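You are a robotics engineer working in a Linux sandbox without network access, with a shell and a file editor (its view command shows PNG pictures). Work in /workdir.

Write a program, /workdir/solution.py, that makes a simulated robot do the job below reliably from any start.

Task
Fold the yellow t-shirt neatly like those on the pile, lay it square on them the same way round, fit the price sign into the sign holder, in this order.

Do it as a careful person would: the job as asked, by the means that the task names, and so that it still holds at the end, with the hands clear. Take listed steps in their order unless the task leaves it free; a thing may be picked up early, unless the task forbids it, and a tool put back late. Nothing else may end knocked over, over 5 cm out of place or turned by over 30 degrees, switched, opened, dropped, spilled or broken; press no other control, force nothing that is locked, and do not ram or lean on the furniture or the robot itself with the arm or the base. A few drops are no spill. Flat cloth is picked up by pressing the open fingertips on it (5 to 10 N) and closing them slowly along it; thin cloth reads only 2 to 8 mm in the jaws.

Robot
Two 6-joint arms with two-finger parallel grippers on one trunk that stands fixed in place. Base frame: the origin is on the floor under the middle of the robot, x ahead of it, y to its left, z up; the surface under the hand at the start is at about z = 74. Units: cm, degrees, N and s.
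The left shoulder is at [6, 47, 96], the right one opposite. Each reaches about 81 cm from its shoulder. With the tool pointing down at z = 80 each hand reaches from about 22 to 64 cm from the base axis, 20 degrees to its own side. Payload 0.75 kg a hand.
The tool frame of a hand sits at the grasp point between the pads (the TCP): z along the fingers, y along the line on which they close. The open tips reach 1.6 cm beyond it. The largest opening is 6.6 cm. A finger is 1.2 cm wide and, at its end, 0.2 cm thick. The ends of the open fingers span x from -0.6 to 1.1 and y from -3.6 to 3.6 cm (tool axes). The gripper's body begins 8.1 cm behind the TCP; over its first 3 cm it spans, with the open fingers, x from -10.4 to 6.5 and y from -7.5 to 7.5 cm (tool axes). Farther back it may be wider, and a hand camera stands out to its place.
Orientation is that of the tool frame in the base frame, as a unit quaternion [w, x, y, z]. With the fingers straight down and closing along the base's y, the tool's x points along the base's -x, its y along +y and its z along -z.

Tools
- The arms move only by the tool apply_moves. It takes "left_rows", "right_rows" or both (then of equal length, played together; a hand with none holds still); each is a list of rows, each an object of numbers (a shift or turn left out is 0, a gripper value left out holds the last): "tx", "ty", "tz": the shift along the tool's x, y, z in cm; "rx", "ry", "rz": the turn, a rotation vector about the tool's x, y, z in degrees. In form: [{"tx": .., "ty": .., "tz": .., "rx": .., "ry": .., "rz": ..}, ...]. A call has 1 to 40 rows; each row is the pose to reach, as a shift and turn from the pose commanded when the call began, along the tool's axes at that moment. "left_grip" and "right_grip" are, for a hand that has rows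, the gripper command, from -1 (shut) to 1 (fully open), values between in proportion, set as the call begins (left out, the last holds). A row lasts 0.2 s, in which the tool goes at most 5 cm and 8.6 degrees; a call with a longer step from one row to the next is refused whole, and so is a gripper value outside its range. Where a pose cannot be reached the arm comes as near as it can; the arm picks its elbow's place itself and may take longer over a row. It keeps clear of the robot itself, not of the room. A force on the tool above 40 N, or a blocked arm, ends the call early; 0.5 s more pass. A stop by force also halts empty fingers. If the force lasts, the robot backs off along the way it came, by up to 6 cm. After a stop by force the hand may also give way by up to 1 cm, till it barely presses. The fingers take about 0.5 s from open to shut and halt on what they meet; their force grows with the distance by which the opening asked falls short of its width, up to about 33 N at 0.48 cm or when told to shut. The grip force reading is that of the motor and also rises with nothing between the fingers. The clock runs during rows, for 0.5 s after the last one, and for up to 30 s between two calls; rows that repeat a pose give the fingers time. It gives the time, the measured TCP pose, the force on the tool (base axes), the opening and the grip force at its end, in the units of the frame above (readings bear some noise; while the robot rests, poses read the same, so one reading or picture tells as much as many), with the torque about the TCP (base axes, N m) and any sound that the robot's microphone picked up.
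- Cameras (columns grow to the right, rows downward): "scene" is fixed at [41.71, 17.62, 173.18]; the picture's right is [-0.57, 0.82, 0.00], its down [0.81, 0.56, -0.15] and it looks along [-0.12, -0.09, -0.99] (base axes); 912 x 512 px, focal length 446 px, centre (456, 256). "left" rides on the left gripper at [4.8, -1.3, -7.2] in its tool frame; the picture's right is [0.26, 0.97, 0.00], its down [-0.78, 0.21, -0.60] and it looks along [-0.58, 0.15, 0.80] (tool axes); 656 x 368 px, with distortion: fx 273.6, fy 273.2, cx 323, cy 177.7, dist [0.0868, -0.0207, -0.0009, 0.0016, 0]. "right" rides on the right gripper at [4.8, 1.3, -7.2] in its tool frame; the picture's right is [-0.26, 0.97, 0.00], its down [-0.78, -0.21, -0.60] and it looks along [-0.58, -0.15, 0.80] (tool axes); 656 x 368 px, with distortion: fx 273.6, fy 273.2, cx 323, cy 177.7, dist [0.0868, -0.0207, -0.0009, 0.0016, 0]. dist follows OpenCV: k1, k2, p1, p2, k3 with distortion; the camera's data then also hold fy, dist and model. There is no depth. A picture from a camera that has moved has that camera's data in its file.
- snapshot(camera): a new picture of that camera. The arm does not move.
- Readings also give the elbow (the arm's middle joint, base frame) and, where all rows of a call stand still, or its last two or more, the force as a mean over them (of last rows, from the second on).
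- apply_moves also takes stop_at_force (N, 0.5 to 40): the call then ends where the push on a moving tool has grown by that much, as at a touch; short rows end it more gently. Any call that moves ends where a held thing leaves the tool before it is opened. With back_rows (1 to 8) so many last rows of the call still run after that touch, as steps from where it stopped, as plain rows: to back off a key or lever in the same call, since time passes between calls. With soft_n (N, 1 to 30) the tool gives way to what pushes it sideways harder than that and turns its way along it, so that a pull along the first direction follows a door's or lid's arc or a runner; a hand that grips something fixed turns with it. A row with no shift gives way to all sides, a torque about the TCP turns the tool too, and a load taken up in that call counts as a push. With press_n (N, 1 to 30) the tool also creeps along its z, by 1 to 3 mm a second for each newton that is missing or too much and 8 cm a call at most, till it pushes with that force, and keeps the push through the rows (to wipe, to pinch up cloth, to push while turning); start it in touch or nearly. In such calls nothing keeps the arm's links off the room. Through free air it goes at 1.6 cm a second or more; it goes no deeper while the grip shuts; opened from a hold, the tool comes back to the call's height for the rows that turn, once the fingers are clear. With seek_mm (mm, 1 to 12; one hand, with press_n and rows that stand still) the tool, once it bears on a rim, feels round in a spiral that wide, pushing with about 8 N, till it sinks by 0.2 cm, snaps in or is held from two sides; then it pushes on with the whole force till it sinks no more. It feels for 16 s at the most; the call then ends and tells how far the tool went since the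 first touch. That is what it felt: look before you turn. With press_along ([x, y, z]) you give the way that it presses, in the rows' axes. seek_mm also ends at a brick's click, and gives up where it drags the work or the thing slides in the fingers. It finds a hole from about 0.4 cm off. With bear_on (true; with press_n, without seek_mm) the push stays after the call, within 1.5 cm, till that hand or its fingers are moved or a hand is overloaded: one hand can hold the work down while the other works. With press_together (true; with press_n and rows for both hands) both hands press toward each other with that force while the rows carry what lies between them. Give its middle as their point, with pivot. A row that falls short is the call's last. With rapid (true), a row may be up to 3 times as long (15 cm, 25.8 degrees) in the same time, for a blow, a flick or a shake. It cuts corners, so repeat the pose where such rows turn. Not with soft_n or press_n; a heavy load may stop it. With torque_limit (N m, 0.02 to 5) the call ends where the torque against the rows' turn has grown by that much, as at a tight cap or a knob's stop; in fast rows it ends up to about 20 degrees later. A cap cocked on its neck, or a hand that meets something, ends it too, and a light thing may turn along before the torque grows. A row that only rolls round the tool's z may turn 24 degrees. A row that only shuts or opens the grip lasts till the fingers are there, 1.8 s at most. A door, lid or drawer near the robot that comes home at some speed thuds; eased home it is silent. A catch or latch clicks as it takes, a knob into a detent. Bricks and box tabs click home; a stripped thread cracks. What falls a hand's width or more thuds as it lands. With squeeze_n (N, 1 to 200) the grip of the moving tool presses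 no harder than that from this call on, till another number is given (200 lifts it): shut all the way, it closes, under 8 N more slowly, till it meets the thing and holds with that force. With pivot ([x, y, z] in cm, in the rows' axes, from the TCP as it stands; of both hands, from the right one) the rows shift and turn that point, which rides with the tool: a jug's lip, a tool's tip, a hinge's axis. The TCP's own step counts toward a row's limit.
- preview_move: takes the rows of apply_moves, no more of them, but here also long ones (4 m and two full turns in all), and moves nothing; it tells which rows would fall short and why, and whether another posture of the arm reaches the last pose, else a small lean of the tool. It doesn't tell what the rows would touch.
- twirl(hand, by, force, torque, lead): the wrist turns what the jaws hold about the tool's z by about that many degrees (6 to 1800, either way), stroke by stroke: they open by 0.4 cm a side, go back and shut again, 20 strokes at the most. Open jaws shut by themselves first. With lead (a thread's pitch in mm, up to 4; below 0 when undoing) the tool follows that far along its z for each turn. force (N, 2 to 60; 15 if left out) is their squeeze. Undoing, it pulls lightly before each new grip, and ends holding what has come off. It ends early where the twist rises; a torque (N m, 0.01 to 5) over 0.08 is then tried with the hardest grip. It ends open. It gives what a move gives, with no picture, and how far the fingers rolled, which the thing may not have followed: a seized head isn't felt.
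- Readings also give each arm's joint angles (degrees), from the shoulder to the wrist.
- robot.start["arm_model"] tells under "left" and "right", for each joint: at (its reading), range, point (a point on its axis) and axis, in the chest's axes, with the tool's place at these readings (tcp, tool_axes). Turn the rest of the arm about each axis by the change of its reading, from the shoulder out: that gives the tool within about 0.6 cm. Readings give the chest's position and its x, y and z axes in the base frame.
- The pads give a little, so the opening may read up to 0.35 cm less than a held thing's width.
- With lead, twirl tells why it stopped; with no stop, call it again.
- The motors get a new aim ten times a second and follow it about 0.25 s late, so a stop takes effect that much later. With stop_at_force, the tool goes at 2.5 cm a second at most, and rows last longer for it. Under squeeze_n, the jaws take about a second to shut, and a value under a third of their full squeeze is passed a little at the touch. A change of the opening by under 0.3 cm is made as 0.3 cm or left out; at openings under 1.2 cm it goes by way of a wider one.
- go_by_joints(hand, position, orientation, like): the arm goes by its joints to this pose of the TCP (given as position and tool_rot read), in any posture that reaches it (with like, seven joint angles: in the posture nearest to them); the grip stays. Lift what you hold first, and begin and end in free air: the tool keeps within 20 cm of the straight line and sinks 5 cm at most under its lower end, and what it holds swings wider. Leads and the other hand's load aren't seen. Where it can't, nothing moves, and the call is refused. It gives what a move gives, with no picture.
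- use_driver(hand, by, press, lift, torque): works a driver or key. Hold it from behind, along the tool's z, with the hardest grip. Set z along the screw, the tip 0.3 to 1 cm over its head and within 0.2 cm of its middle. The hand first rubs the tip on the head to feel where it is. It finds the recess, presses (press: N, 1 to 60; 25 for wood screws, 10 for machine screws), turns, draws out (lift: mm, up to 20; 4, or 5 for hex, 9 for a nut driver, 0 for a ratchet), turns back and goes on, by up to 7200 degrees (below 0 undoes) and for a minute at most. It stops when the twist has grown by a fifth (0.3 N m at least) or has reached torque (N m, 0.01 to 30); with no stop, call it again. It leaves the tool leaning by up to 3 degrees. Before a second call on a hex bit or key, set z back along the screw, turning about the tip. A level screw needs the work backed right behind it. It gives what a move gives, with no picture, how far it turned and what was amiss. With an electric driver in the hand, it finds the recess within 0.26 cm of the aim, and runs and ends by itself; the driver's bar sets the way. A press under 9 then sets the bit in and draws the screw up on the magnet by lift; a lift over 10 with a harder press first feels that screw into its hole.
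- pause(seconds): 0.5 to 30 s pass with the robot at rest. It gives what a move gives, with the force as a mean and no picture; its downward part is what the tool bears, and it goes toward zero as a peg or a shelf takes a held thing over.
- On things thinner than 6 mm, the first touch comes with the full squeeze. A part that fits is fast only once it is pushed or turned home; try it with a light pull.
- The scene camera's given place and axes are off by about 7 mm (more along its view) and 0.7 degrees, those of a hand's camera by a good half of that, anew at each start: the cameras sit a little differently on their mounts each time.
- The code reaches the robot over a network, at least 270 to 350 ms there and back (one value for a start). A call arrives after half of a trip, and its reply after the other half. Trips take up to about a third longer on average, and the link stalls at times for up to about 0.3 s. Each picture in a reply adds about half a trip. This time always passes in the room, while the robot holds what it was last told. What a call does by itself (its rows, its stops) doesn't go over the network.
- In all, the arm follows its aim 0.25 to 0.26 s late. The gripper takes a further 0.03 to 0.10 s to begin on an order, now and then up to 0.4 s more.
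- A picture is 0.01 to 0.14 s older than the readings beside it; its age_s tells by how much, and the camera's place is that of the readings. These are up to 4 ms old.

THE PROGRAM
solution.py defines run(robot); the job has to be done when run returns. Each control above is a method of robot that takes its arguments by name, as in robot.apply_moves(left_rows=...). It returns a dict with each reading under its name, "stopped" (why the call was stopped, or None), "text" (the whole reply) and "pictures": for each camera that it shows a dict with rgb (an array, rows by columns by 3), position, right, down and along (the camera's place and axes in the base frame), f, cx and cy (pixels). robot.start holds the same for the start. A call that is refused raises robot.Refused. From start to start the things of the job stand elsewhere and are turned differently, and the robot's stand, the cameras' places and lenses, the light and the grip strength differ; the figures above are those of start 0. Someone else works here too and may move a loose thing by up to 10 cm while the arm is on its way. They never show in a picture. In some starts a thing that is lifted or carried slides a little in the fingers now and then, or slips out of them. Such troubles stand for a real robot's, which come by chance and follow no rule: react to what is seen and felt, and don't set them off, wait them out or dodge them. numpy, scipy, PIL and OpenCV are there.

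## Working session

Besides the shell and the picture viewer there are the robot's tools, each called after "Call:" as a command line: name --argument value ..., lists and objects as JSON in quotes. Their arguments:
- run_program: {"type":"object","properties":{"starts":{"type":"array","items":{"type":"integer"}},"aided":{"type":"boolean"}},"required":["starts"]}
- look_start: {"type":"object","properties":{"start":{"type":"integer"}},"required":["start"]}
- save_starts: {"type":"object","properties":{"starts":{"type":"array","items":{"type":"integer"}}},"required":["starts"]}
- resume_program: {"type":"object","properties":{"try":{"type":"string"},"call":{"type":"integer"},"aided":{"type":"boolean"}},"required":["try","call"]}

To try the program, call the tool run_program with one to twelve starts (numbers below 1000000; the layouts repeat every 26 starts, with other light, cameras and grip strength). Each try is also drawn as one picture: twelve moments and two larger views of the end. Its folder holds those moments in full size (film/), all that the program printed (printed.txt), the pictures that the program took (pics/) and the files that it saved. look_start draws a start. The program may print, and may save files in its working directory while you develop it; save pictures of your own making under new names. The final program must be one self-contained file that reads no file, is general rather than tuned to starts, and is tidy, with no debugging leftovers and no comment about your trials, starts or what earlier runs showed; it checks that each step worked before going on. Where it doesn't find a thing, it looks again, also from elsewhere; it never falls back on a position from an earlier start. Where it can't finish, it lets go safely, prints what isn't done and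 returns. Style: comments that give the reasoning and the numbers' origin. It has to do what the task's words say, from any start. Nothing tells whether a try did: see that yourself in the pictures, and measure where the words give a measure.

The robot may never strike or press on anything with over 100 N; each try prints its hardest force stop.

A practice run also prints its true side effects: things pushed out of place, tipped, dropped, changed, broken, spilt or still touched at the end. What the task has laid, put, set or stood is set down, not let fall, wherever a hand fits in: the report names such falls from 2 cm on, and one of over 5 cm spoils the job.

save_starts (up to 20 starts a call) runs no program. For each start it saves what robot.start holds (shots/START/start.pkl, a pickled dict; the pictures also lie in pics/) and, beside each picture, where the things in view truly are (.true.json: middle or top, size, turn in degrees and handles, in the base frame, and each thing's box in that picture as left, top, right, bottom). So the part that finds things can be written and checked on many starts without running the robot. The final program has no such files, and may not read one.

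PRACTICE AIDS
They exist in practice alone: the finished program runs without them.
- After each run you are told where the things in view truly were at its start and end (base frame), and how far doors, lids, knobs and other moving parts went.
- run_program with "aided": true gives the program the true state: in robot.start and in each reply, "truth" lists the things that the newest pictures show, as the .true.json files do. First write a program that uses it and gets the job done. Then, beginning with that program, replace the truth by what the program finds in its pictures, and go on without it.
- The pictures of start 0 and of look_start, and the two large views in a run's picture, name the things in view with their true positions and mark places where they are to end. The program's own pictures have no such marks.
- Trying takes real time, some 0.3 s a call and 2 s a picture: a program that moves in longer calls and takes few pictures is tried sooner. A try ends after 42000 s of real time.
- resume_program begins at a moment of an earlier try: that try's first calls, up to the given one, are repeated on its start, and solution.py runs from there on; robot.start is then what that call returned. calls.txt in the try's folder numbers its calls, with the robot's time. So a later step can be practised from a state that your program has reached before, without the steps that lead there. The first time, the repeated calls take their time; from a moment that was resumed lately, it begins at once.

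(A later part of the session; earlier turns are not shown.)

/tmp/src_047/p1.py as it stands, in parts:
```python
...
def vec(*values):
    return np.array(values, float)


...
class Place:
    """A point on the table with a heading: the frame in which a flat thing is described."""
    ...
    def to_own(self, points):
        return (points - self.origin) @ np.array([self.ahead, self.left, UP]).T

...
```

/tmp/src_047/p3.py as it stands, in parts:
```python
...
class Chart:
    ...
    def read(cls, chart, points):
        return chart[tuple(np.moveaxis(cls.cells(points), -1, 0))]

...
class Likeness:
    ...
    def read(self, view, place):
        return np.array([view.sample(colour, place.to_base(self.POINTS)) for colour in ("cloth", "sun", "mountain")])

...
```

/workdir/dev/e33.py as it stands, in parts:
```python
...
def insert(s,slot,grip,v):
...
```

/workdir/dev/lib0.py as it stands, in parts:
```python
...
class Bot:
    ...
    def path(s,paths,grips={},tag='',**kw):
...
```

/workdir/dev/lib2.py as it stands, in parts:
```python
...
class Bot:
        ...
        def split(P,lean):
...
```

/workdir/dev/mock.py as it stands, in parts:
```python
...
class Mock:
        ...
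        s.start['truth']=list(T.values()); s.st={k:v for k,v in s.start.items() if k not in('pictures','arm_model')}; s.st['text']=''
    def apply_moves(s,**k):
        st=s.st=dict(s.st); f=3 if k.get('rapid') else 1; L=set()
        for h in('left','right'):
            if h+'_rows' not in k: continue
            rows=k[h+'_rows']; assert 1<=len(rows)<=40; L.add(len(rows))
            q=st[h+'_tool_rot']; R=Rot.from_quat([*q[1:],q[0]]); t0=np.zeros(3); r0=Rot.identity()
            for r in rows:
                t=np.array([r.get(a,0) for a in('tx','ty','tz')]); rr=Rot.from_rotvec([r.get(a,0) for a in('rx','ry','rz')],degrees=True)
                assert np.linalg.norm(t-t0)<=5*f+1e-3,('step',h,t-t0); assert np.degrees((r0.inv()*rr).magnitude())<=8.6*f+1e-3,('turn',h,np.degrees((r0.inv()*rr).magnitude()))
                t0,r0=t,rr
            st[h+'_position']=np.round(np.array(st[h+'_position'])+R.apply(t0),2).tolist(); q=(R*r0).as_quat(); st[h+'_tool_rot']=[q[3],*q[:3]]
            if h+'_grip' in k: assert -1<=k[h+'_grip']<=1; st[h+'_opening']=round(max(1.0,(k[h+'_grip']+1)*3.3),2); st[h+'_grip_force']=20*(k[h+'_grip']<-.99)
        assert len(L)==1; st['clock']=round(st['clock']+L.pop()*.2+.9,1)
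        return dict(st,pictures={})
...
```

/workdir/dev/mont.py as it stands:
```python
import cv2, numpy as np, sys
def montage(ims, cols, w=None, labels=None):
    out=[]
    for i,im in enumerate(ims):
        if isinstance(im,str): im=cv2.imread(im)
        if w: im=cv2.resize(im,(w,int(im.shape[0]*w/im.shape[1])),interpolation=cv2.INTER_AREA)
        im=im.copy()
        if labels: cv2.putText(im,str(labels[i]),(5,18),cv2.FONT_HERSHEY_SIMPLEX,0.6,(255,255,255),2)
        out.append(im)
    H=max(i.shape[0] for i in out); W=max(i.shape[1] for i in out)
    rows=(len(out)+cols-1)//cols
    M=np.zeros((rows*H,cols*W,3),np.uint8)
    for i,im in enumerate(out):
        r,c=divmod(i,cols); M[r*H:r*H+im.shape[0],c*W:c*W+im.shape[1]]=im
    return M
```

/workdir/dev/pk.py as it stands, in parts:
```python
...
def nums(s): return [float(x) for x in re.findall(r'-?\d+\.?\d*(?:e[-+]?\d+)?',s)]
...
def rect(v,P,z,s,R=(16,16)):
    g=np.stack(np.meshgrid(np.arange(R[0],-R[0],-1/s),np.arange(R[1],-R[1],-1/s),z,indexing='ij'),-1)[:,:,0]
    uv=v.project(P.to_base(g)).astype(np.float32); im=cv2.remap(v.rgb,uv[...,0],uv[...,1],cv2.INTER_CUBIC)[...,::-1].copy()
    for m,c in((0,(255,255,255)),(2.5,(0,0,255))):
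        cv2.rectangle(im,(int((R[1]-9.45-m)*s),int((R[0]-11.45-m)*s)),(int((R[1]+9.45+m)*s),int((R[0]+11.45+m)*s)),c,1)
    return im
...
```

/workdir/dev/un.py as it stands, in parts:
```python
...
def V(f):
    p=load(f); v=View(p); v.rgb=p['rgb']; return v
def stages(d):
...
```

```bash
cd /workdir && cat > dev/hm.py <<'E'
"""hm.py RUNS: hem checks against truth"""
import sys; sys.path.insert(0,'/workdir/dev')
from pk import *
np.set_printoptions(precision=1,suppress=True,linewidth=220,sign=' ',floatmode='fixed')
for run in sys.argv[1:]:
  for d in sorted(glob.glob(f'runs/{run}_start*')):
    L=open(d+'/log.txt').read().split('\n')
    H=[i for i,l in enumerate(L) if l.startswith('HEM ')]
    if not H: continue
    k=max(i for i in range(H[0]) if L[i].startswith('DOUBLED (')); q=nums(L[k]); F=Place(vec(q[3],q[4],0),q[5])
    def sn(e):
        l=[l for l in L[:e] if l.startswith('  snap')][-1]
        return F.to_own(np.array(nums(l)[1:16]).reshape(5,3)) if 'own' in l else np.full((5,3),np.nan)
    a=sn(k); col=[l for l in L[k:H[0]] if l.startswith('COLLAR')]
    rel=[x for x in L[H[0]:] if x.startswith('   REL')]; r=nums(rel[0]) if rel else None
    print(run,d.split('start')[1].ljust(3),'hemL',a[0,:2],'hemR',a[1,:2],'neck',a[4,:2],col[-1][7:] if col else '', '' if r is None else '=> neck off %.1f, hem %.1f %.1f, neck %.1f'%(r[9]-(r[13]+r[15])/2,r[0],r[2],r[8]))
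    for i in H:
        b=sn(i); h=nums(L[i]); print('        area %3.0f bared %4.1f thick %.2f up %.1f'%(h[0],h[1],h[2],h[5]),'dL',(b-a)[0,:2],'dR',(b-a)[1],'zR %.1f'%b[1,2],'dneck',(b-a)[4],'PASS' if (h[1]>3 if h[0]>25 else h[2]>.35) else 'fail')
E
python3 dev/hm.py 038 039 040 043 046
```

```text
038 104 hemL [ 20.5  10.2] hemR [ 22.3 -15.9] neck [21.0 -0.1]  => neck off -0.2, hem 9.1 5.5, neck 8.9
        area  19 bared  4.4 thick 0.38 up 6.3 dL [ 0.7 -0.1] dR [-5.7  7.6  2.1] zR 79.3 dneck [-1.3 -2.1  2.6] PASS
038 107 hemL [ 18.6  10.1] hemR [ 22.2 -16.6] neck [21.1 -0.4]  => neck off 0.6, hem 8.2 8.6, neck 7.6
        area  18 bared  5.0 thick 0.38 up 6.5 dL [ 0.8 -1.3] dR [-5.6  9.9  1.7] zR 79.3 dneck [-1.4 -2.0  2.6] PASS
038 112 hemL [ 19.7  15.2] hemR [ 21.3 -15.4] neck [ 21.7   0.4]  => neck off 0.7, hem 6.0 8.9, neck 9.4
        area  21 bared  6.4 thick 0.38 up 6.9 dL [ 0.4 -2.1] dR [-3.6  6.7  2.9] zR 81.7 dneck [-1.2 -2.4  2.2] PASS
038 117 hemL [ 18.0   8.7] hemR [ 22.0 -13.3] neck [22.2 -1.8]  => neck off -1.6, hem 8.7 9.1, neck 10.0
        area  14 bared  6.9 thick 0.38 up 6.1 dL [ 0.3 -0.7] dR [-2.2  2.9  5.9] zR 82.0 dneck [-1.9 -3.0  2.8] PASS
038 120 hemL [ 19.5  14.8] hemR [ 21.4 -14.4] neck [21.5 -0.9]  => neck off -0.1, hem 5.2 9.6, neck 9.4
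        area  18 bared  5.6 thick 0.42 up 6.3 dL [-0.6 -1.1] dR [-2.5  4.4  5.6] zR 82.3 dneck [-1.3 -2.0  2.9] PASS
038 123 hemL [ 18.6   3.7] hemR [ 21.5 -14.8] neck [22.7 -3.3]  => neck off -1.1, hem 8.3 9.3, neck 11.2
        area  12 bared  0.3 thick 0.53 up 6.1 dL [-0.1  0.0] dR [-3.5  7.0  2.1] zR 80.5 dneck [-2.0 -0.8  3.9] PASS
038 127 hemL [ 21.1  13.9] hemR [ 22.5 -11.8] neck [ 20.8   0.1]  => neck off 0.3, hem 9.5 9.0, neck 9.3
        area  29 bared  5.6 thick 0.34 up 6.2 dL [ 0.3 -1.2] dR [-2.4  1.4  5.3] zR 80.0 dneck [-1.2 -2.1  2.6] PASS
038 129 hemL [ 20.0  13.0] hemR [ 22.2 -15.5] neck [ 20.5   0.3]  => neck off -1.3, hem 9.0 7.7, neck 9.6
        area  23 bared  5.8 thick 0.34 up 5.6 dL [ 0.8 -1.6] dR [-4.7  6.2  1.0] zR 79.0 dneck [-1.1 -3.5  2.2] fail
        area  23 bared  7.9 thick 0.51 up 5.6 dL [ 2.2 -2.9] dR [-6.3  5.4  4.5] zR 82.5 dneck [-0.9 -4.9  2.8] PASS
038 135 hemL [ 16.2  13.0] hemR [ 20.3 -16.1] neck [20.0 -1.5]  => neck off -2.2, hem 7.8 9.7, neck 8.4
        area   6 bared  0.3 thick 0.43 up 6.3 dL [ 1.5 -0.8] dR [-2.4  8.0  3.3] zR 80.2 dneck [-1.6 -2.5  3.3] PASS
039 107 hemL [ 21.0  13.9] hemR [ 22.1 -15.5] neck [21.6 -0.8] [-0.2 -0.2] 0.064 => neck off -0.1, hem 5.8 7.3, neck 8.8
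        area  26 bared  5.9 thick 0.29 up 6.6 dL [-0.5 -0.7] dR [-2.8  5.8  2.8] zR 80.2 dneck [-1.2 -1.6  2.7] PASS
039 112 hemL [ 19.9  14.5] hemR [ 21.0 -15.7] neck [ 21.2   0.4] [-0.2  0.6] 0.066 => neck off 0.0, hem 7.5 8.3, neck 9.0
        area  19 bared  5.1 thick 0.32 up 7.0 dL [ 0.1 -1.4] dR [-2.0  7.3  1.2] zR 80.5 dneck [-0.9 -1.9  2.1] fail
        area  19 bared  9.3 thick 0.63 up 8.3 dL [ 1.1 -2.9] dR [-2.9  7.7  6.8] zR 86.1 dneck [-0.7 -2.8  3.0] PASS
039 117 hemL [ 18.6  16.0] hemR [ 22.2 -14.2] neck [20.4 -0.5] [-0.4  0. ] 0.064 => neck off -1.4, hem 8.1 7.7, neck 8.8
        area  23 bared  6.6 thick 0.35 up 6.1 dL [-0.4 -1.2] dR [-4.3  4.8  3.4] zR 81.0 dneck [-1.1 -1.7  2.5] fail
        area  23 bared  7.5 thick 0.45 up 6.4 dL [ 1.0 -3.0] dR [-4.9  3.1  5.8] zR 83.4 dneck [-0.8 -4.1  2.4] PASS
039 120 hemL [ 17.2   6.9] hemR [ 20.2 -15.6] neck [22.0 -1.6] [-0.2  0. ] 0.064 => neck off -3.0, hem 11.3 10.3, neck 11.9
        area   7 bared  0.8 thick 0.29 up 6.3 dL [-0.1 -0.6] dR [-0.0  2.6  4.1] zR 80.1 dneck [-1.2 -1.3  2.5] fail
        area   7 bared  0.3 thick 0.35 up 6.3 dL [ 0.2 -1.3] dR [ 0.4  3.3  4.0] zR 80.0 dneck [-0.9 -2.1  2.7] fail
        area   7 bared  0.1 thick 0.34 up 6.3 dL [ 0.5 -1.5] dR [-0.7  3.9  4.5] zR 80.5 dneck [-0.7 -2.4  2.8] fail
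039 121 hemL [ 19.2  14.3] hemR [ 21.2 -13.5] neck [21.1 -0.4] [-0.  0.] 0.064 => neck off -0.2, hem 8.3 8.3, neck 9.1
        area  20 bared  5.8 thick 0.27 up 6.0 dL [-0.7 -0.6] dR [-1.2  1.9  4.6] zR 80.2 dneck [-1.4 -1.2  2.5] fail
        area  20 bared  5.9 thick 0.34 up 6.2 dL [-0.0 -1.3] dR [-1.8  3.1  6.3] zR 81.9 dneck [-1.3 -2.1  2.1] fail
        area  20 bared  7.1 thick 0.38 up 6.2 dL [ 0.4 -2.1] dR [-3.8  1.5  5.6] zR 81.2 dneck [-1.4 -2.6  2.6] PASS
039 122 hemL [ 21.4  14.4] hemR [ 22.5 -14.2] neck [21.0 -0.4] [-0.2  0.2] 0.061 => neck off -0.8, hem 10.0 10.0, neck 8.9
        area  27 bared  6.4 thick 0.43 up 6.1 dL [-0.4 -0.9] dR [-2.4  3.5  4.8] zR 80.3 dneck [-1.2 -1.7  2.7] PASS
039 123 hemL [ 17.9   5.6] hemR [ 23.2 -13.6] neck [21.8 -1.7] [-0.4 -0.2] 0.055 => neck off -2.0, hem 7.7 5.9, neck 10.3
        area  15 bared  2.6 thick 0.38 up 6.4 dL [-0.1 -0.4] dR [-6.2  4.7  1.6] zR 79.7 dneck [-1.0 -1.8  2.5] PASS
039 125 hemL [ 19.8  13.6] hemR [ 20.6 -16.6] neck [20.5 -1.6] [-0.6 -0.6] 0.059 => neck off -1.8, hem 5.8 8.0, neck 9.0
        area  15 bared  5.7 thick 0.34 up 6.3 dL [-0.9 -1.0] dR [-4.3  7.0  0.5] zR 79.4 dneck [-1.2 -1.4  3.0] fail
        area  15 bared  5.8 thick 0.42 up 6.4 dL [ 0.1 -2.1] dR [-4.3  5.8  4.8] zR 83.7 dneck [-0.7 -2.8  2.6] PASS
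039 127 hemL [ 20.3  14.4] hemR [ 21.8 -13.7] neck [ 20.3   0.4] [-0.  0.] 0.065 => neck off -0.6, hem 9.3 9.0, neck 8.8
        area  26 bared  5.2 thick 0.36 up 6.1 dL [ 0.4 -1.2] dR [-3.4  2.9  4.4] zR 80.3 dneck [-0.9 -2.4  2.6] PASS
039 135 hemL [ 19.2  14.5] hemR [ 21.4 -14.0] neck [21.1 -0.4] [-0.6  0. ] 0.04 => neck off -2.1, hem 6.5 8.5, neck 10.9
        area  31 bared  5.2 thick 0.29 up 6.4 dL [-0.2 -0.9] dR [-3.6  5.6  2.7] zR 80.6 dneck [-2.3 -1.1  3.4] PASS
040 108 hemL [ 20.3  14.6] hemR [ 22.6 -14.3] neck [20.9 -1.0] [-0.2 -0.2] 0.058 => neck off -1.3, hem 8.0 7.0, neck 8.3
        area  28 bared  5.4 thick 0.27 up 6.6 dL [-0.3 -0.6] dR [-3.4  3.8  4.4] zR 80.8 dneck [-1.1 -1.4  3.0] PASS
040 110 hemL [ 19.5  16.0] hemR [ 23.0 -13.2] neck [21.0 -1.2] [-0.2 -0.4] 0.064 => neck off 0.9, hem 8.4 9.2, neck 7.6
        area  24 bared  7.3 thick 0.31 up 6.6 dL [-0.6 -1.1] dR [-4.0  4.8  4.7] zR 81.6 dneck [-1.3 -2.2  2.6] fail
        area  24 bared  9.2 thick 0.42 up 8.3 dL [ 1.3 -3.4] dR [-2.6  2.6  9.0] zR 85.9 dneck [-0.3 -2.7  4.4] PASS
040 112 hemL [ 18.8  17.0] hemR [ 22.9 -13.4] neck [ 21.2   0.2] [-0.2  0.2] 0.065 => neck off 1.0, hem 6.5 8.3, neck 8.8
        area  25 bared  6.9 thick 0.36 up 7.1 dL [-0.0 -1.7] dR [-4.7  3.9  2.1] zR 81.1 dneck [-1.3 -1.7  2.6] PASS
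040 113 hemL [ 18.4  12.8] hemR [ 20.9 -14.6] neck [21.5 -1.1] [-0.2  0.2] 0.041 => neck off -0.8, hem 8.9 9.8, neck 10.2
        area  15 bared  2.4 thick 0.40 up 6.1 dL [ 0.6 -0.7] dR [-2.1  5.1  5.2] zR 81.5 dneck [-0.9 -1.6  2.6] PASS
040 117 hemL [ 19.9  15.4] hemR [ 21.8 -14.8] neck [21.0 -0.8] [-0.2  0. ] 0.064 => neck off -1.7, hem 9.7 8.2, neck 8.8
        area  27 bared  5.1 thick 0.42 up 6.1 dL [-0.1 -1.1] dR [-3.2  4.3  3.4] zR 80.3 dneck [-1.3 -1.8  2.5] PASS
040 118 hemL [ 19.6  15.5] hemR [ 21.5 -15.5] neck [20.7 -0.8] [-0.  -0.2] 0.063 => neck off 0.8, hem 7.0 9.1, neck 7.9
        area  22 bared  8.9 thick 0.28 up 6.0 dL [-1.0 -1.1] dR [-2.3  5.3  1.3] zR 80.2 dneck [-1.1 -1.0  2.4] fail
        area  22 bared  8.3 thick 0.38 up 6.0 dL [-0.4 -1.9] dR [-1.8  4.5  4.3] zR 83.2 dneck [-1.0 -2.1  2.8] PASS
040 119 hemL [ 19.8  12.5] hemR [ 20.6 -16.6] neck [21.4 -1.1] [-0.  -0.2] 0.061 => neck off -0.5, hem 10.9 9.0, neck 10.3
        area  15 bared  3.6 thick 0.33 up 6.2 dL [ 0.4 -1.2] dR [-2.3  6.8  1.4] zR 79.0 dneck [-1.2 -1.6  2.7] fail
        area  15 bared  5.6 thick 0.42 up 6.3 dL [ 1.1 -2.5] dR [-4.1  7.5  3.3] zR 80.9 dneck [-0.9 -2.3  2.9] PASS
040 122 hemL [ 20.5  13.5] hemR [ 21.0 -15.9] neck [20.7 -0.5] [-0.2  0. ] 0.065 => neck off -0.6, hem 9.3 9.5, neck 9.0
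        area  21 bared  5.4 thick 0.36 up 5.7 dL [-0.5 -0.9] dR [-2.3  5.2  2.4] zR 79.6 dneck [-1.1 -1.9  2.0] PASS
040 123 hemL [ 19.7  14.0] hemR [ 22.3 -15.4] neck [21.9 -0.9] [-0.2  0. ] 0.068 => neck off 0.2, hem 5.7 8.3, neck 7.9
        area  18 bared  5.4 thick 0.25 up 6.3 dL [-0.9 -0.7] dR [-2.8  5.0  1.1] zR 79.9 dneck [-1.4 -1.4  2.6] fail
        area  18 bared  5.1 thick 0.40 up 6.3 dL [-0.6 -1.0] dR [-2.9  4.7  3.9] zR 82.7 dneck [-1.4 -2.1  2.8] PASS
040 124 hemL [ 18.7  15.5] hemR [ 22.7 -14.5] neck [21.4 -1.7] [-0.2 -0.2] 0.058 => neck off -0.1, hem 6.2 9.3, neck 9.1
        area  17 bared  2.4 thick 0.39 up 6.1 dL [-0.2 -0.7] dR [-4.5  3.4  3.0] zR 80.6 dneck [-1.1 -1.2  2.6] PASS
040 126 hemL [ 19.1  15.2] hemR [ 21.4 -13.9] neck [20.5 -0.3] [-0.4 -0.2] 0.025 => neck off 1.8, hem 10.6 9.8, neck 8.2
        area  17 bared  2.7 thick 0.26 up 6.2 dL [-0.3 -0.7] dR [-2.2  3.3  5.7] zR 82.1 dneck [-1.1 -1.6  2.2] fail
        area  17 bared  3.7 thick 0.23 up 6.2 dL [ 0.0 -1.1] dR [-1.7  2.4  6.9] zR 83.3 dneck [-0.9 -1.4  3.0] fail
        area  17 bared  4.7 thick 0.35 up 6.1 dL [ 0.3 -1.6] dR [-2.3  2.5  7.2] zR 83.6 dneck [-1.3 -1.9  3.0] fail
040 135 hemL [ 19.0  14.8] hemR [ 20.5 -15.2] neck [20.0 -1.5] [-0.6 -0.4] 0.051 => neck off -1.0, hem 8.7 9.9, neck 8.5
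        area  23 bared  5.1 thick 0.38 up 6.4 dL [ 0.0 -1.4] dR [-2.1  4.4  4.1] zR 81.0 dneck [-1.5 -1.8  3.2] PASS
043 157 hemL [ 23.3  11.9] hemR [ 23.6 -14.3] neck [20.8 -0.5] [0. 0.] 0.067 => neck off 0.1, hem 10.5 8.8, neck 9.1
        area  27 bared  4.6 thick 0.26 up 6.3 dL [ 0.7 -0.5] dR [-1.4  1.7  5.4] zR 80.2 dneck [-0.8 -1.4  2.7] PASS
043 158 hemL [ 19.0  14.8] hemR [ 20.4 -12.9] neck [21.0 -0.8] [-0.2 -0.2] 0.06 => neck off 0.5, hem 7.0 9.8, neck 9.5
        area  19 bared  6.7 thick 0.31 up 7.4 dL [ 0.1 -1.7] dR [-1.2  2.8  8.1] zR 82.9 dneck [-1.2 -2.0  3.5] fail
        area  19 bared  7.0 thick 0.42 up 8.6 dL [ 1.0 -2.8] dR [-1.1  1.9 11.4] zR 86.2 dneck [-0.8 -2.2  4.9] PASS
043 160 hemL [ 20.5  11.3] hemR [ 17.5 -17.1] neck [20.4 -1.7] [-0.4 -0.2] 0.061 => neck off -1.4, hem 8.9 7.8, neck 10.3
        area  13 bared  7.2 thick 0.31 up 6.3 dL [ 0.7 -2.7] dR [-0.3  0.9  1.9] zR 77.8 dneck [-1.1 -3.5  4.8] fail
        area  13 bared  6.1 thick 0.24 up 6.3 dL [ 0.7 -2.6] dR [-0.3  0.7  2.9] zR 78.8 dneck [-0.8 -3.9  4.1] fail
        area  13 bared  6.4 thick 0.37 up 6.5 dL [ 1.5 -3.6] dR [-0.3  3.1  4.1] zR 80.0 dneck [-1.4 -4.4  5.3] PASS
043 161 hemL [ 19.1  14.4] hemR [ 21.2 -14.8] neck [20.9 -0.4] [-0.2  0. ] 0.058 => neck off 0.7, hem 10.1 7.9, neck 8.8
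        area  19 bared  5.4 thick 0.27 up 6.8 dL [-0.6 -0.8] dR [-1.7  5.1  4.7] zR 81.2 dneck [-1.5 -1.2  3.0] fail
        area  19 bared  6.2 thick 0.27 up 6.9 dL [-0.2 -1.4] dR [-1.9  4.3  6.5] zR 83.0 dneck [-1.2 -1.6  3.1] fail
        area  19 bared  7.2 thick 0.39 up 6.7 dL [ 0.1 -1.9] dR [-2.8  3.2  7.6] zR 84.1 dneck [-1.3 -2.2  2.5] PASS
043 169 hemL [ 20.2  15.0] hemR [ 22.3 -15.0] neck [21.1 -0.9] [-0.2 -0.2] 0.056 => neck off -0.3, hem 10.4 8.9, neck 10.1
        area  26 bared  4.7 thick 0.38 up 6.3 dL [ 0.4 -1.3] dR [-3.7  4.0  3.5] zR 80.9 dneck [-1.2 -1.8  3.0] PASS
043 172 hemL [ 19.8  14.7] hemR [ 20.1 -13.3] neck [20.3 -0.5] [-0.6 -0.2] 0.06 => neck off -1.1, hem 5.2 7.5, neck 9.4
        area  25 bared  5.1 thick 0.31 up 6.5 dL [ 0.1 -1.5] dR [-0.9  1.7  6.1] zR 81.1 dneck [-1.0 -2.1  2.8] PASS
043 173 hemL [ 18.9  14.7] hemR [ 20.5 -12.6] neck [20.4 -0.1] [-0.  0.] 0.066 => neck off -1.0, hem 9.5 9.3, neck 9.7
        area  21 bared  5.6 thick 0.38 up 6.5 dL [ 1.5 -2.2] dR [-1.4  1.3  8.3] zR 83.2 dneck [-0.8 -3.0  2.6] PASS
043 174 hemL [ 16.0  18.1] hemR [20.3 -9.9] neck [21.2 -0.8] [-0.6 -0.4] 0.054 => neck off -0.5, hem 10.5 9.0, neck 11.4
        area   8 bared  0.0 thick 0.49 up 6.1 dL [ 1.7 -1.6] dR [-2.9  1.1  5.9] zR 85.0 dneck [-0.7 -3.0  2.5] PASS
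043 175 hemL [ 13.5  16.8] hemR [ 20.6 -12.9] neck [21.8 -1.4] [-0.2 -0.2] 0.046 => neck off -0.9, hem 3.7 7.0, neck 9.7
        area   8 bared  0.0 thick 0.34 up 6.3 dL [ 1.2 -1.8] dR [-3.6  1.9  5.4] zR 84.1 dneck [-1.0 -3.4  2.6] fail
        area   8 bared  0.0 thick 0.29 up 6.1 dL [ 1.9 -2.1] dR [-2.9  1.7  4.8] zR 83.5 dneck [-0.9 -3.8  3.0] fail
        area   8 bared  0.0 thick 0.50 up 6.8 dL [ 2.1 -2.2] dR [-3.7  3.4  6.6] zR 85.3 dneck [-0.6 -3.5  3.4] PASS
043 180 hemL [ 21.0  12.9] hemR [ 21.0 -17.0] neck [21.6 -0.6] [-0.2  0.2] 0.064 => neck off 0.1, hem 11.5 8.4, neck 12.9
        area  19 bared  7.0 thick 0.40 up 6.5 dL [-0.2 -1.4] dR [-2.2  6.1  2.0] zR 80.2 dneck [-1.2 -2.1  2.8] PASS
043 181 hemL [ 18.4  13.5] hemR [ 20.8 -15.6] neck [20.5 -0.3] [-0.2  0.2] 0.068 
        area  15 bared  1.0 thick 0.44 up 6.0 dL [ 0.7 -0.5] dR [-1.8  6.2  2.2] zR 80.4 dneck [-0.8 -1.9  2.3] PASS
043 199 hemL [ 19.0  11.5] hemR [ 19.1 -16.2] neck [20.2 -0.5] [-0.2  0.2] 0.063 => neck off -2.5, hem 10.8 8.1, neck 10.5
        area  11 bared  2.0 thick 0.38 up 6.3 dL [ 0.1 -0.3] dR [-2.5  6.8  2.3] zR 78.9 dneck [-0.6 -2.2  2.5] PASS
046 210 hemL [ 17.8   9.9] hemR [ 22.3 -13.4] neck [21.7 -1.0] [-0.4 -0.2] 0.063 => neck off -0.3, hem 9.7 10.2, neck 10.3
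        area  16 bared  4.9 thick 0.38 up 8.6 dL [ 1.1 -1.2] dR [-2.2  3.2  7.6] zR 83.8 dneck [-0.9 -2.0  4.3] PASS
046 212 hemL [ 19.4  13.5] hemR [ 22.7 -16.0] neck [20.1 -1.6] [-0.6  0. ] 0.06 => neck off -1.4, hem 9.0 10.4, neck 8.3
        area  20 bared  5.9 thick 0.41 up 6.4 dL [-0.0 -1.4] dR [-4.4  6.3  1.3] zR 78.9 dneck [-1.2 -2.0  2.6] PASS
046 213 hemL [ 19.1  16.4] hemR [ 22.1 -11.7] neck [ 21.6   1.0] [0.  0.2] 0.04 => neck off -0.5, hem 12.0 10.2, neck 12.5
        area   0 bared  0.0 thick 0.29 up 6.7 dL [-1.1 -1.1] dR [-2.5  2.3  7.1] zR 83.3 dneck [-2.4 -0.9  3.7] fail
        area   0 bared  0.0 thick 0.32 up 8.3 dL [-0.3 -2.2] dR [-1.7  2.0  8.2] zR 84.4 dneck [-0.8 -3.2  3.9] fail
        area   0 bared  0.0 thick 0.64 up 7.0 dL [ 0.1 -3.2] dR [-3.5  3.1  6.2] zR 82.4 dneck [-0.8 -5.3  2.6] PASS
046 216 hemL [ 21.8  14.0] hemR [ 22.2 -15.8] neck [20.8 -0.2] [-0.6  0. ] 0.068 => neck off 0.5, hem 8.2 7.4, neck 9.3
        area  28 bared  9.9 thick 0.29 up 6.9 dL [ 0.2 -2.0] dR [-2.5  5.0  2.9] zR 80.4 dneck [-1.2 -2.3  2.4] PASS
046 217 hemL [ 19.0  13.7] hemR [ 20.9 -15.4] neck [20.6 -0.4] [0. 0.] 0.056 => neck off 1.8, hem 9.6 9.0, neck 9.1
        area  14 bared  2.8 thick 0.35 up 6.2 dL [-0.6 -1.0] dR [-1.4  4.1  3.8] zR 81.3 dneck [-1.0 -1.4  2.6] fail
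        area  14 bared  4.6 thick 0.38 up 6.5 dL [ 0.4 -1.6] dR [-2.2  4.3  5.4] zR 82.9 dneck [-0.8 -2.4  3.4] PASS
046 221 hemL [ 18.5  18.4] hemR [ 25.9 -11.1] neck [21.9 -1.0] [-0.4 -1. ] 0.055 => neck off -2.1, hem 5.7 8.3, neck 8.5
        area  32 bared  4.4 thick 0.39 up 6.5 dL [ 0.8 -1.8] dR [-5.6 -0.2  2.0] zR 80.2 dneck [-1.7 -1.7  3.7] PASS
046 224 hemL [ 19.4  14.3] hemR [ 20.6 -15.5] neck [22.3 -1.3] [-0.  -0.4] 0.063 => neck off -0.8, hem 6.7 7.3, neck 10.2
        area  17 bared  6.7 thick 0.31 up 6.1 dL [-0.7 -1.2] dR [-4.1  6.3  0.8] zR 80.6 dneck [-1.2 -1.6  2.7] fail
        area  17 bared  6.6 thick 0.45 up 7.9 dL [ 0.3 -2.6] dR [-4.9  5.1  5.0] zR 84.8 dneck [-1.0 -2.6  3.5] PASS
046 225 hemL [ 19.2  14.8] hemR [ 20.9 -13.0] neck [ 20.8   0.2] [-0.2  0.2] 0.066 => neck off -0.8, hem 9.3 9.5, neck 9.8
        area  22 bared  3.5 thick 0.38 up 6.4 dL [ 0.1 -1.0] dR [-1.9  2.6  5.8] zR 81.3 dneck [-1.1 -1.7  2.4] PASS
046 226 hemL [ 21.6  12.2] hemR [ 19.0 -15.8] neck [ 20.8   0.3] [-0.2  0.2] 0.059 => neck off 0.2, hem 11.2 8.3, neck 9.6
        area  18 bared  7.2 thick 0.38 up 5.8 dL [ 0.2 -1.4] dR [-0.2  3.3  3.7] zR 78.7 dneck [-0.8 -2.1  2.2] PASS
046 227 hemL [ 19.8  15.3] hemR [ 22.5 -14.9] neck [21.0 -1.2] [ 0.  -0.4] 0.059 => neck off -1.4, hem 9.3 9.3, neck 9.4
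        area  29 bared  3.8 thick 0.35 up 6.4 dL [ 0.4 -1.1] dR [-5.2  6.1  2.3] zR 80.3 dneck [-1.3 -1.7  3.0] PASS
046 231 hemL [ 17.4  15.4] hemR [ 22.4 -13.9] neck [20.7 -0.3] [-0.  -0.4] 0.057 => neck off 2.6, hem 9.1 8.9, neck 7.8
        area  18 bared  1.6 thick 0.27 up 6.1 dL [ 0.2 -0.6] dR [-4.8  5.4  2.7] zR 80.6 dneck [-1.2 -2.2  2.7] fail
        area  18 bared  2.1 thick 0.27 up 6.1 dL [ 0.4 -0.9] dR [-3.4  4.2  3.8] zR 81.7 dneck [-1.4 -2.2  2.7] fail
        area  18 bared  3.4 thick 0.34 up 6.3 dL [ 0.7 -1.4] dR [-3.9  2.0  5.0] zR 82.9 dneck [-1.5 -2.7  2.8] fail
046 233 hemL [ 18.0  15.7] hemR [ 21.8 -14.2] neck [20.2 -0.3] [-0.2  0. ] 0.065 => neck off 0.2, hem 10.8 9.1, neck 9.5
        area  20 bared  2.9 thick 0.30 up 6.2 dL [ 0.4 -1.1] dR [-1.9  4.1  5.0] zR 82.5 dneck [-1.1 -2.1  2.3] fail
        area  20 bared  4.4 thick 0.42 up 5.9 dL [ 1.0 -1.8] dR [-4.5  4.3  5.1] zR 82.6 dneck [-1.0 -2.7  2.4] PASS
```

```bash
cd /workdir && ls runs/047_start235/film; sed -n 100,175p runs/047_start235/calls.txt | tr '\n' ';' | sed 's/apply_moves/m/g; s/ s / /g'; python3 - <<'E'
import sys; sys.path.insert(0,'/workdir/dev')
from un import *
L=[]
for n in (235,234):
    S=stages(f'/workdir/runs/047_start{n}'); P=Place(*S['pile'])
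    L.append(rect(V(S['flat']),Place(P(3,25),P.heading),74.5,14,(28,28)))
    L.append(rect(V(S['doubled']),Place(P(0,4),P.heading),77,14,(28,28)))
cv2.imwrite('/workdir/view/a.jpg',montage(L,2,None,['235','235','234','234']))
E
```

```text
00_0s.png
01_17s.png
02_36s.png
03_77s.png
04_105s.png
05_131s.png
06_194s.png
07_256s.png
08_321s.png
09_326s.png
10_360s.png
11_407s.png
100 193.7 m;101 194.0 snapshot;102 197.0 m;103 198.4 m;104 200.2 m;105 201.9 m;106 202.9 m;107 204.4 m;108 205.7 m;109 207.5 m;110 209.6 m;111 211.1 m;112 212.7 m;113 213.9 m;114 215.1 m;115 216.8 m;116 218.2 m;117 220.0 m;118 221.7 m;119 223.2 m;120 224.8 m;121 226.0 m;122 229.7 m;123 233.7 m;124 235.2 m;125 236.6 m;126 238.1 m;127 239.7 m;128 241.5 m;129 242.9 m;130 244.3 m;131 245.6 m;132 247.1 m;133 248.1 m;134 249.6 m;135 250.8 m;136 253.7 go_by_joints;137 256.1 go_by_joints;138 256.4 snapshot;139 262.1 m;140 262.4 snapshot;141 264.9 m;142 266.4 m;143 268.2 m;144 270.0 m;145 271.9 m;146 273.7 m;147 274.7 m;148 276.6 m;149 278.4 m;150 280.2 m;151 282.3 m;152 283.3 m;153 285.0 m;154 286.1 m;155 288.1 m;156 288.4 snapshot;157 290.9 m;158 294.0 m;159 295.3 m;160 296.8 m;161 298.2 m;162 299.6 m;163 300.9 m;164 302.1 m;165 303.4 m;166 304.6 m;167 306.0 m;168 307.6 m;169 309.1 m;170 310.1 m;171 311.3 m;172 312.9 m;173 313.9 m;174 315.4 m;175 316.4 m;
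```

View /workdir/view/a.jpg

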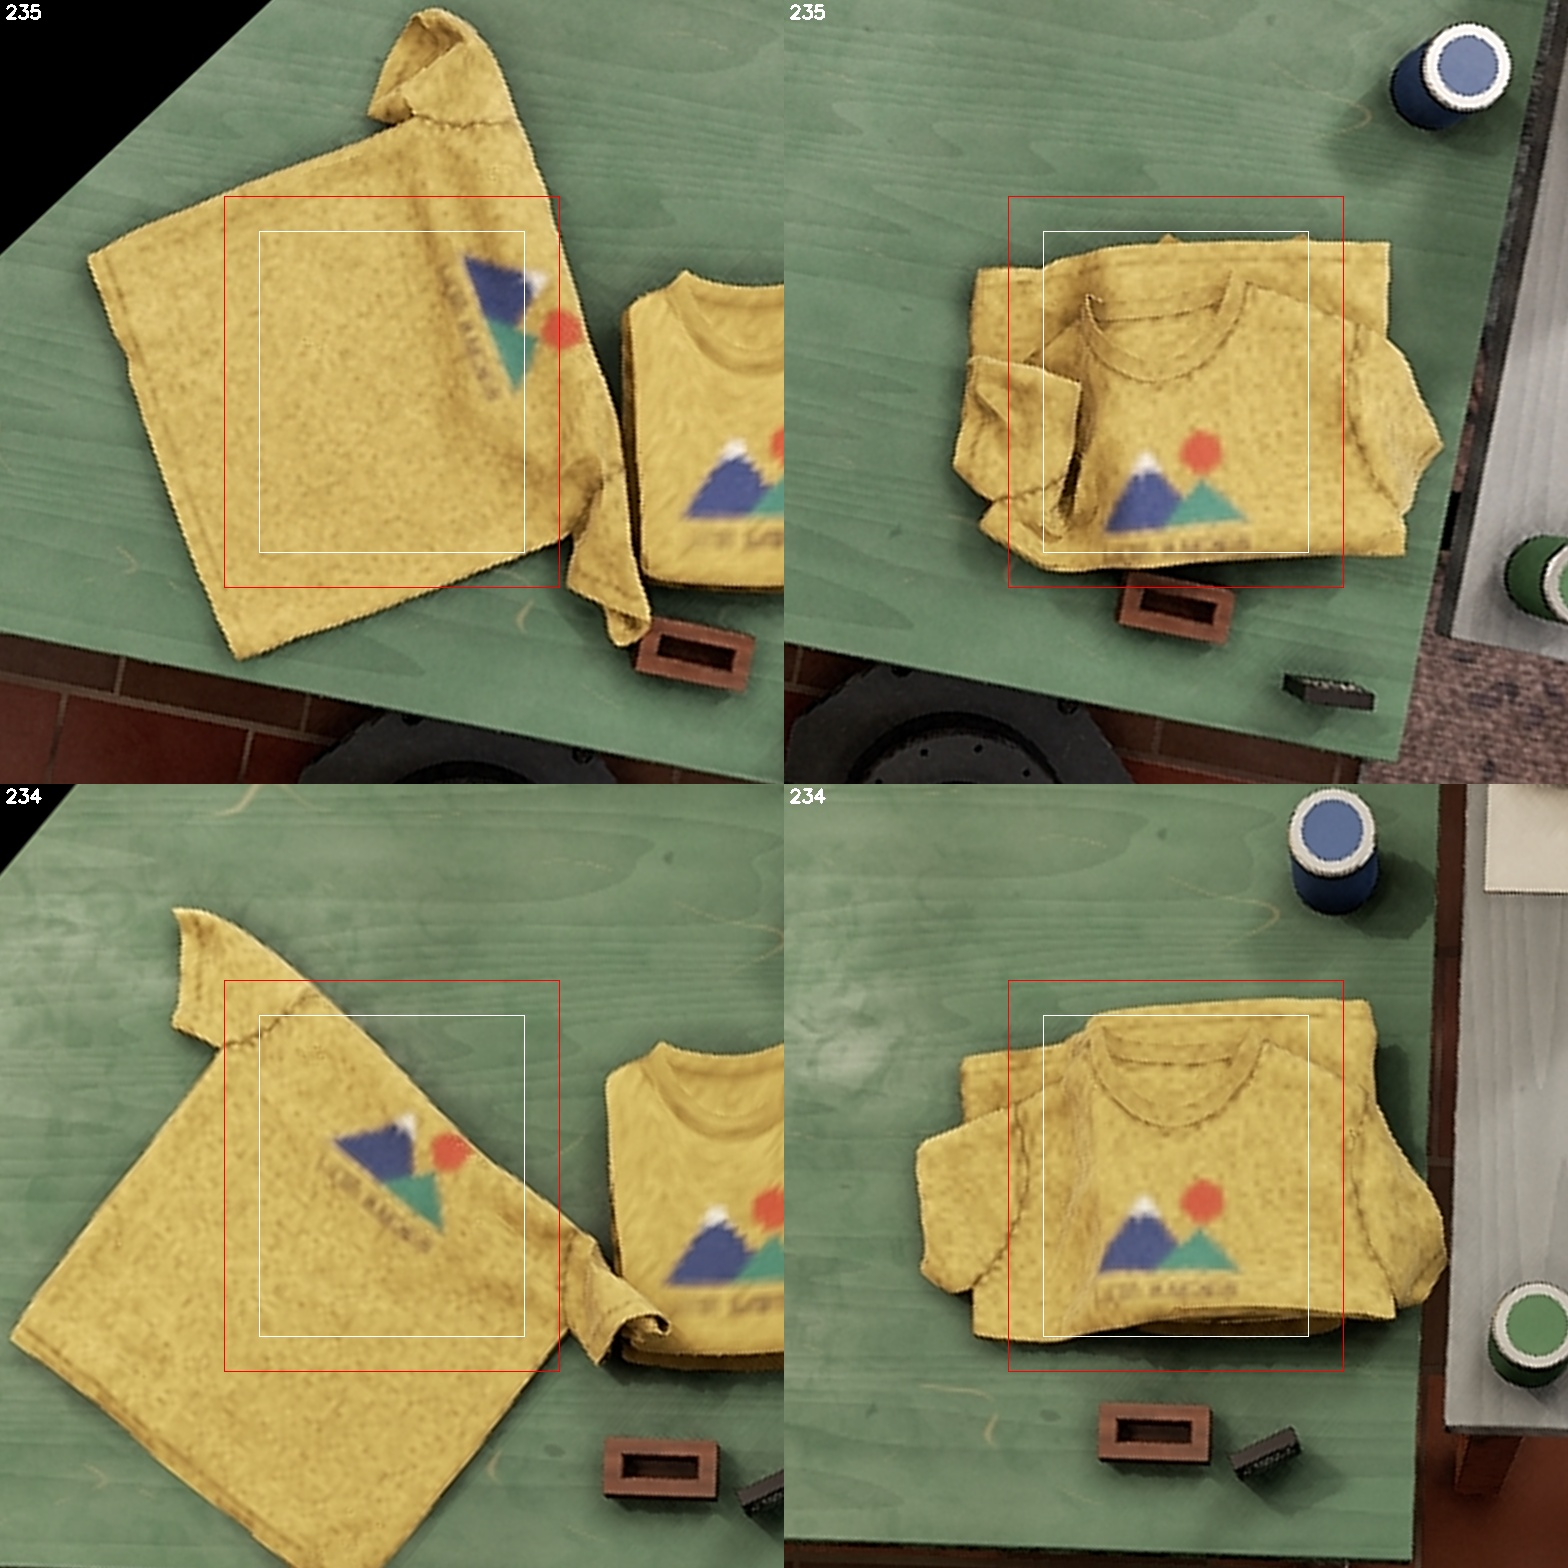

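```bash
cd /workdir && awk '/^FLAT \(/{f=1} f{print} /^DOUBLED \(/{exit}' runs/046_start216/log.txt | cut -c1-250
```

```text
FLAT (51.8 18.2 h-20.0) (30.0 26.2 h-23.8) 0.71 0.9215004 1.0 [25.77  1.59 26.9   3.23]
   FIND PILE (48.6 -10.9 h9.5) 1.0 0.7044517
[69 hover t=146.1 w=1521] l [55.7 30.6 92.2] e[-0.3  0.2 -0.8] F[-6  2  0] o3.95 g0.1 q[60 -3 83  0] | r [44.4  3.9 92. ] e[-0.2 -0.4 -1.1] F[-5 -7 -1] o3.98 g0.1 q[39  3 70  0] 
  snap 70 scene ('own', [[36.2, 41.0, 74.2], [23.8, 12.6, 73.9], [47.9, -5.1, 78.4], [66.6, 35.3, 74.3]], [50.7, 18.7, 74.2], 80.3) ([48.6, -10.8], 10.0) ([48.6, -9.9], 7.0)
DISTURBED 0.0
[71 pinch t=150.4 w=1527] l [55.5 30.8 78.2] e[-0.1  0.  -0.1] F[2 0 2] o3.44 g0.0 q[72 -3 63 84] | r [44.3  4.  77.9] e[-0.3 -0.1 -0.6] F[2 1 1] o3.47 g0.1 q[ 43   8  59 -16] 
[72 pinch t=151.8 w=1557] l [55.6 30.8 76. ] e[-0.3  0.  -0.2] F[0 0 2] o3.46 g0.1 q[72 -3 60 84] | r [44.5  4.2 76.4] e[-0.4 -0.   0. ] F[-5 -6  7] o3.47 g0.3 q[ 42   8  57 -17] 
[73 pinch t=153.8 w=1619] l [55.8 30.7 75.8] e[-0.1 -0.  -0.4] F[-2  0 12] o3.49 g0.8 q[72 -3 59 84] 
[74 pinch t=155.9 w=1697] l [55.8 30.7 75.8] e[-0.  0. -0.] F[-1  0  8] o1.12 g2.4 q[72 -3 59 84] 
[75 shut_on_cloth t=157.5 w=1755] l [55.8 30.8 75.8] e[0.  0.  0.3] F[-1  0 10] o0.36 g32.9 q[72 -3 59 84] 
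GRIP left [(0.36, 32.9)]
[76 pinch t=159.4 w=1820] r [44.6  4.2 76.4] e[-0.3  0.   0. ] F[-4 -6  7] o3.49 g0.1 q[ 42   8  57 -17] 
[77 pinch t=161.1 w=1876] r [44.7  4.3 76.4] e[0.1 0.1 0. ] F[-5 -6  7] o1.27 g0.6 q[ 42   8  57 -17] 
[78 shut_on_cloth t=162.6 w=1922] r [44.7  4.3 76.4] e[-0.   0.1  0.3] F[-5 -5  9] o0.38 g8.0 q[ 42   8  57 -17] 
[79 shut_on_cloth t=164.2 w=1972] r [44.9  4.4 76.4] e[0.2 0.1 0.3] F[-2 -1 10] o0.55 g1.2 q[ 42   8  57 -17] 
[80 shut_on_cloth t=165.4 w=2004] r [44.9  4.4 76.4] e[0.2 0.1 0.3] F[-2 -2  8] o0.24 g32.9 q[ 42   8  57 -17] 
GRIP right [(0.38, 8.0), (0.24, 32.9)]
DOUBLED PLAN (37.0 -9.4 h9.5) (48.6 -10.9 h9.5)
[81 carry t=168.8 w=2092] l [ 61.5  28.1 109.4] e[-0.1  0.  -0.9] F[-4  1 -4] o0.34 g32.7 q[57 -2 64 84] | r [ 50.6   2.4 110.5] e[ 0.3  0.3 -2.9] F[-2 -2 -3] o0.24 g32.9 q[ 38   3  58 -18] 
[82 carry t=171.8 w=2148] l [ 59.6   9.1 107.7] e[-0.1  0.2 -1.1] F[-6  5 -3] o0.34 g32.8 q[ 37  -2  63 134] | r [ 64.5 -19.1 110.3] e[ 0.1 -0.1 -1. ] F[-7 -3 -3] o0.22 g33.2 q[ 38   3  63 -74] 
[83 carry t=173.3 w=2169] l [ 59.7   9.1 102.6] e[ 0.   0.1 -0.2] F[ 1 -1  1] o0.34 g33.1 q[ 39  -3  63 134] | r [ 64.5 -19.  104.8] e[ 0.1 -0.1 -0.5] F[1 0 1] o0.22 g32.9 q[ 40   3  65 -74] 
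   miss [ 0.79 -0.43 -0.38] [ 0.96  0.35 -0.75]
[84 carry t=174.8 w=2188] l [58.8  9.6 93.7] e[-0.   0.3 -3.5] F[ 7 -5  0] o0.34 g32.3 q[ 57  -2  49 134] | r [ 63.5 -19.6  96.5] e[ 0.  -0.2 -3.5] F[7 3 0] o0.22 g33.6 q[ 58   3  52 -74] 
   miss [-0.13  0.22 -3.37] [-0.17 -0.15 -3.08]
[85 carry t=176.2 w=2223] l [53.1  8.4 93. ] e[ 0.   0.3 -3. ] F[ 6 -4  0] o0.34 g32.9 q[ 73  -3  41 138] | r [ 57.8 -20.5  95.5] e[-0.  -0.2 -2.8] F[ 5  2 -2] o0.22 g33.3 q[ 80   3  41 -72] 
   miss [ 0.05 -0.08 -0.01] [-0.03 -0.04 -0.08]
[86 carry t=178.1 w=2284] l [45.1  7.2 86.8] e[-0.3  0.4 -2.4] F[ 4 -4 -2] o0.34 g32.8 q[ 94  -2  25 144] | r [ 50.3 -22.   89.2] e[-0.2 -0.4 -2.2] F[ 4  3 -2] o0.22 g32.9 q[106   4  22 -70] 
   miss [-0.44  0.06  0.24] [-0.15 -0.11  0.1 ]
[87 carry t=179.9 w=2351] l [39.4  5.8 83. ] e[ 0.1  0.1 -0.2] F[ 1 -1  1] o0.34 g33.4 q[103  -2  14 149] | r [ 44.1 -23.1  83.8] e[-0.2 -0.5 -1.8] F[ 4  2 -2] o0.22 g32.3 q[120   3  14 -67] 
   miss [ 0.38 -0.36  1.94] [-0.13 -0.12  0.18]
[88 carry t=181.2 w=2391] l [36.6  5.8 79.3] e[ 0.1  0.1 -0.1] F[ 0 -2  0] o0.34 g33.0 q[105  -2  14 151] | r [ 42.  -23.4  82.4] e[ 0.  -0.5 -1.3] F[ 2  2 -2] o0.22 g32.5 q[122   4  14 -66] 
   miss [-0.07  0.09 -0.06] [ 0.17 -0.02  0.45]
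[89 carry t=182.5 w=2439] l [34.4  5.3 78.6] e[ 0.1  0.1 -0.3] F[0 0 1] o0.34 g32.8 q[106  -3  14 154] | r [ 39.5 -23.6  81.3] e[-0.1 -0.4 -1.5] F[ 4  2 -3] o0.22 g33.1 q[126   3  12 -63] 
   miss [-0.09  0.   -0.32] [-0.17  0.03 -0.18]
[90 leave_fold t=183.8 w=2482] l [34.3  5.4 78.5] e[-0.1  0.2 -0.5] F[ 0 -1  0] o2.53 g0.1 q[106  -3  14 155] | r [ 39.4 -23.6  81.3] e[-0.2 -0.4 -1.5] F[ 3  2 -2] o2.53 g0.1 q[126   3  12 -64] 
[91 leave_fold t=185.2 w=2489] l [30.8  5.3 78. ] e[-0.2  0.6 -1.9] F[ 2 -3 -2] o2.53 g0.2 q[110 -12  14 167] | r [ 36.  -24.3  82.2] e[-0.1 -0.5 -1.4] F[ 4  2 -2] o2.53 g0.1 q[133  -4  12 -54] 
[92 release t=186.3 w=2490] l [30.8  5.3 78. ] e[-0.2  0.6 -1.9] F[ 1 -3 -2] o2.53 g0.1 q[110 -12  14 167] | r [ 35.9 -24.3  82.2] e[-0.2 -0.5 -1.5] F[ 2  2 -2] o2.53 g0.0 q[133  -5  11 -53] 
[93 release t=187.8 w=2491] l [30.7  5.5 86.5] e[-0.5  0.7 -2.3] F[-1  0 -3] o2.53 g0.0 q[107  -7  28 162] | r [ 35.6 -24.   90.9] e[-0.3 -0.5 -1.7] F[ 1  0 -3] o2.53 g0.0 q[128   0  30 -58] 
[94 park t=189.1 w=2492] l [31.   5.4 93.6] e[-0.3  0.6 -2.4] F[ 0  0 -3] o2.53 g0.1 q[102  -6  40 161] | r [ 35.6 -23.9  94.2] e[-0.2 -0.5 -1.8] F[ 1  0 -2] o2.53 g0.0 q[124   0  37 -59] 
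[95 park t=192.2 w=2495] l [ 32.   62.6 108.7] e[ 0.2  0.1 -1.3] F[ 1  0 -3] o2.53 g0.1 q[95 -3 96  0] 
[96 park t=194.6 w=2497] r [ 32.5 -61.6 108.8] e[ 0.3 -0.1 -1.2] F[ 1 -2 -2] o2.53 g0.1 q[95  3 96  0] 
  snap 97 scene ('own', [[54.8, 9.6, 74.6], [60.4, -19.7, 77.5], [49.4, -26.9, 74.1], [45.7, 10.3, 74.1]], [56.3, -4.6, 78.7], 79.9)
DOUBLED (37.0 -9.4 h9.5) (35.8 -8.0 h10.1) [-0.91  1.57] 1.03 1.0 0.65115213
```

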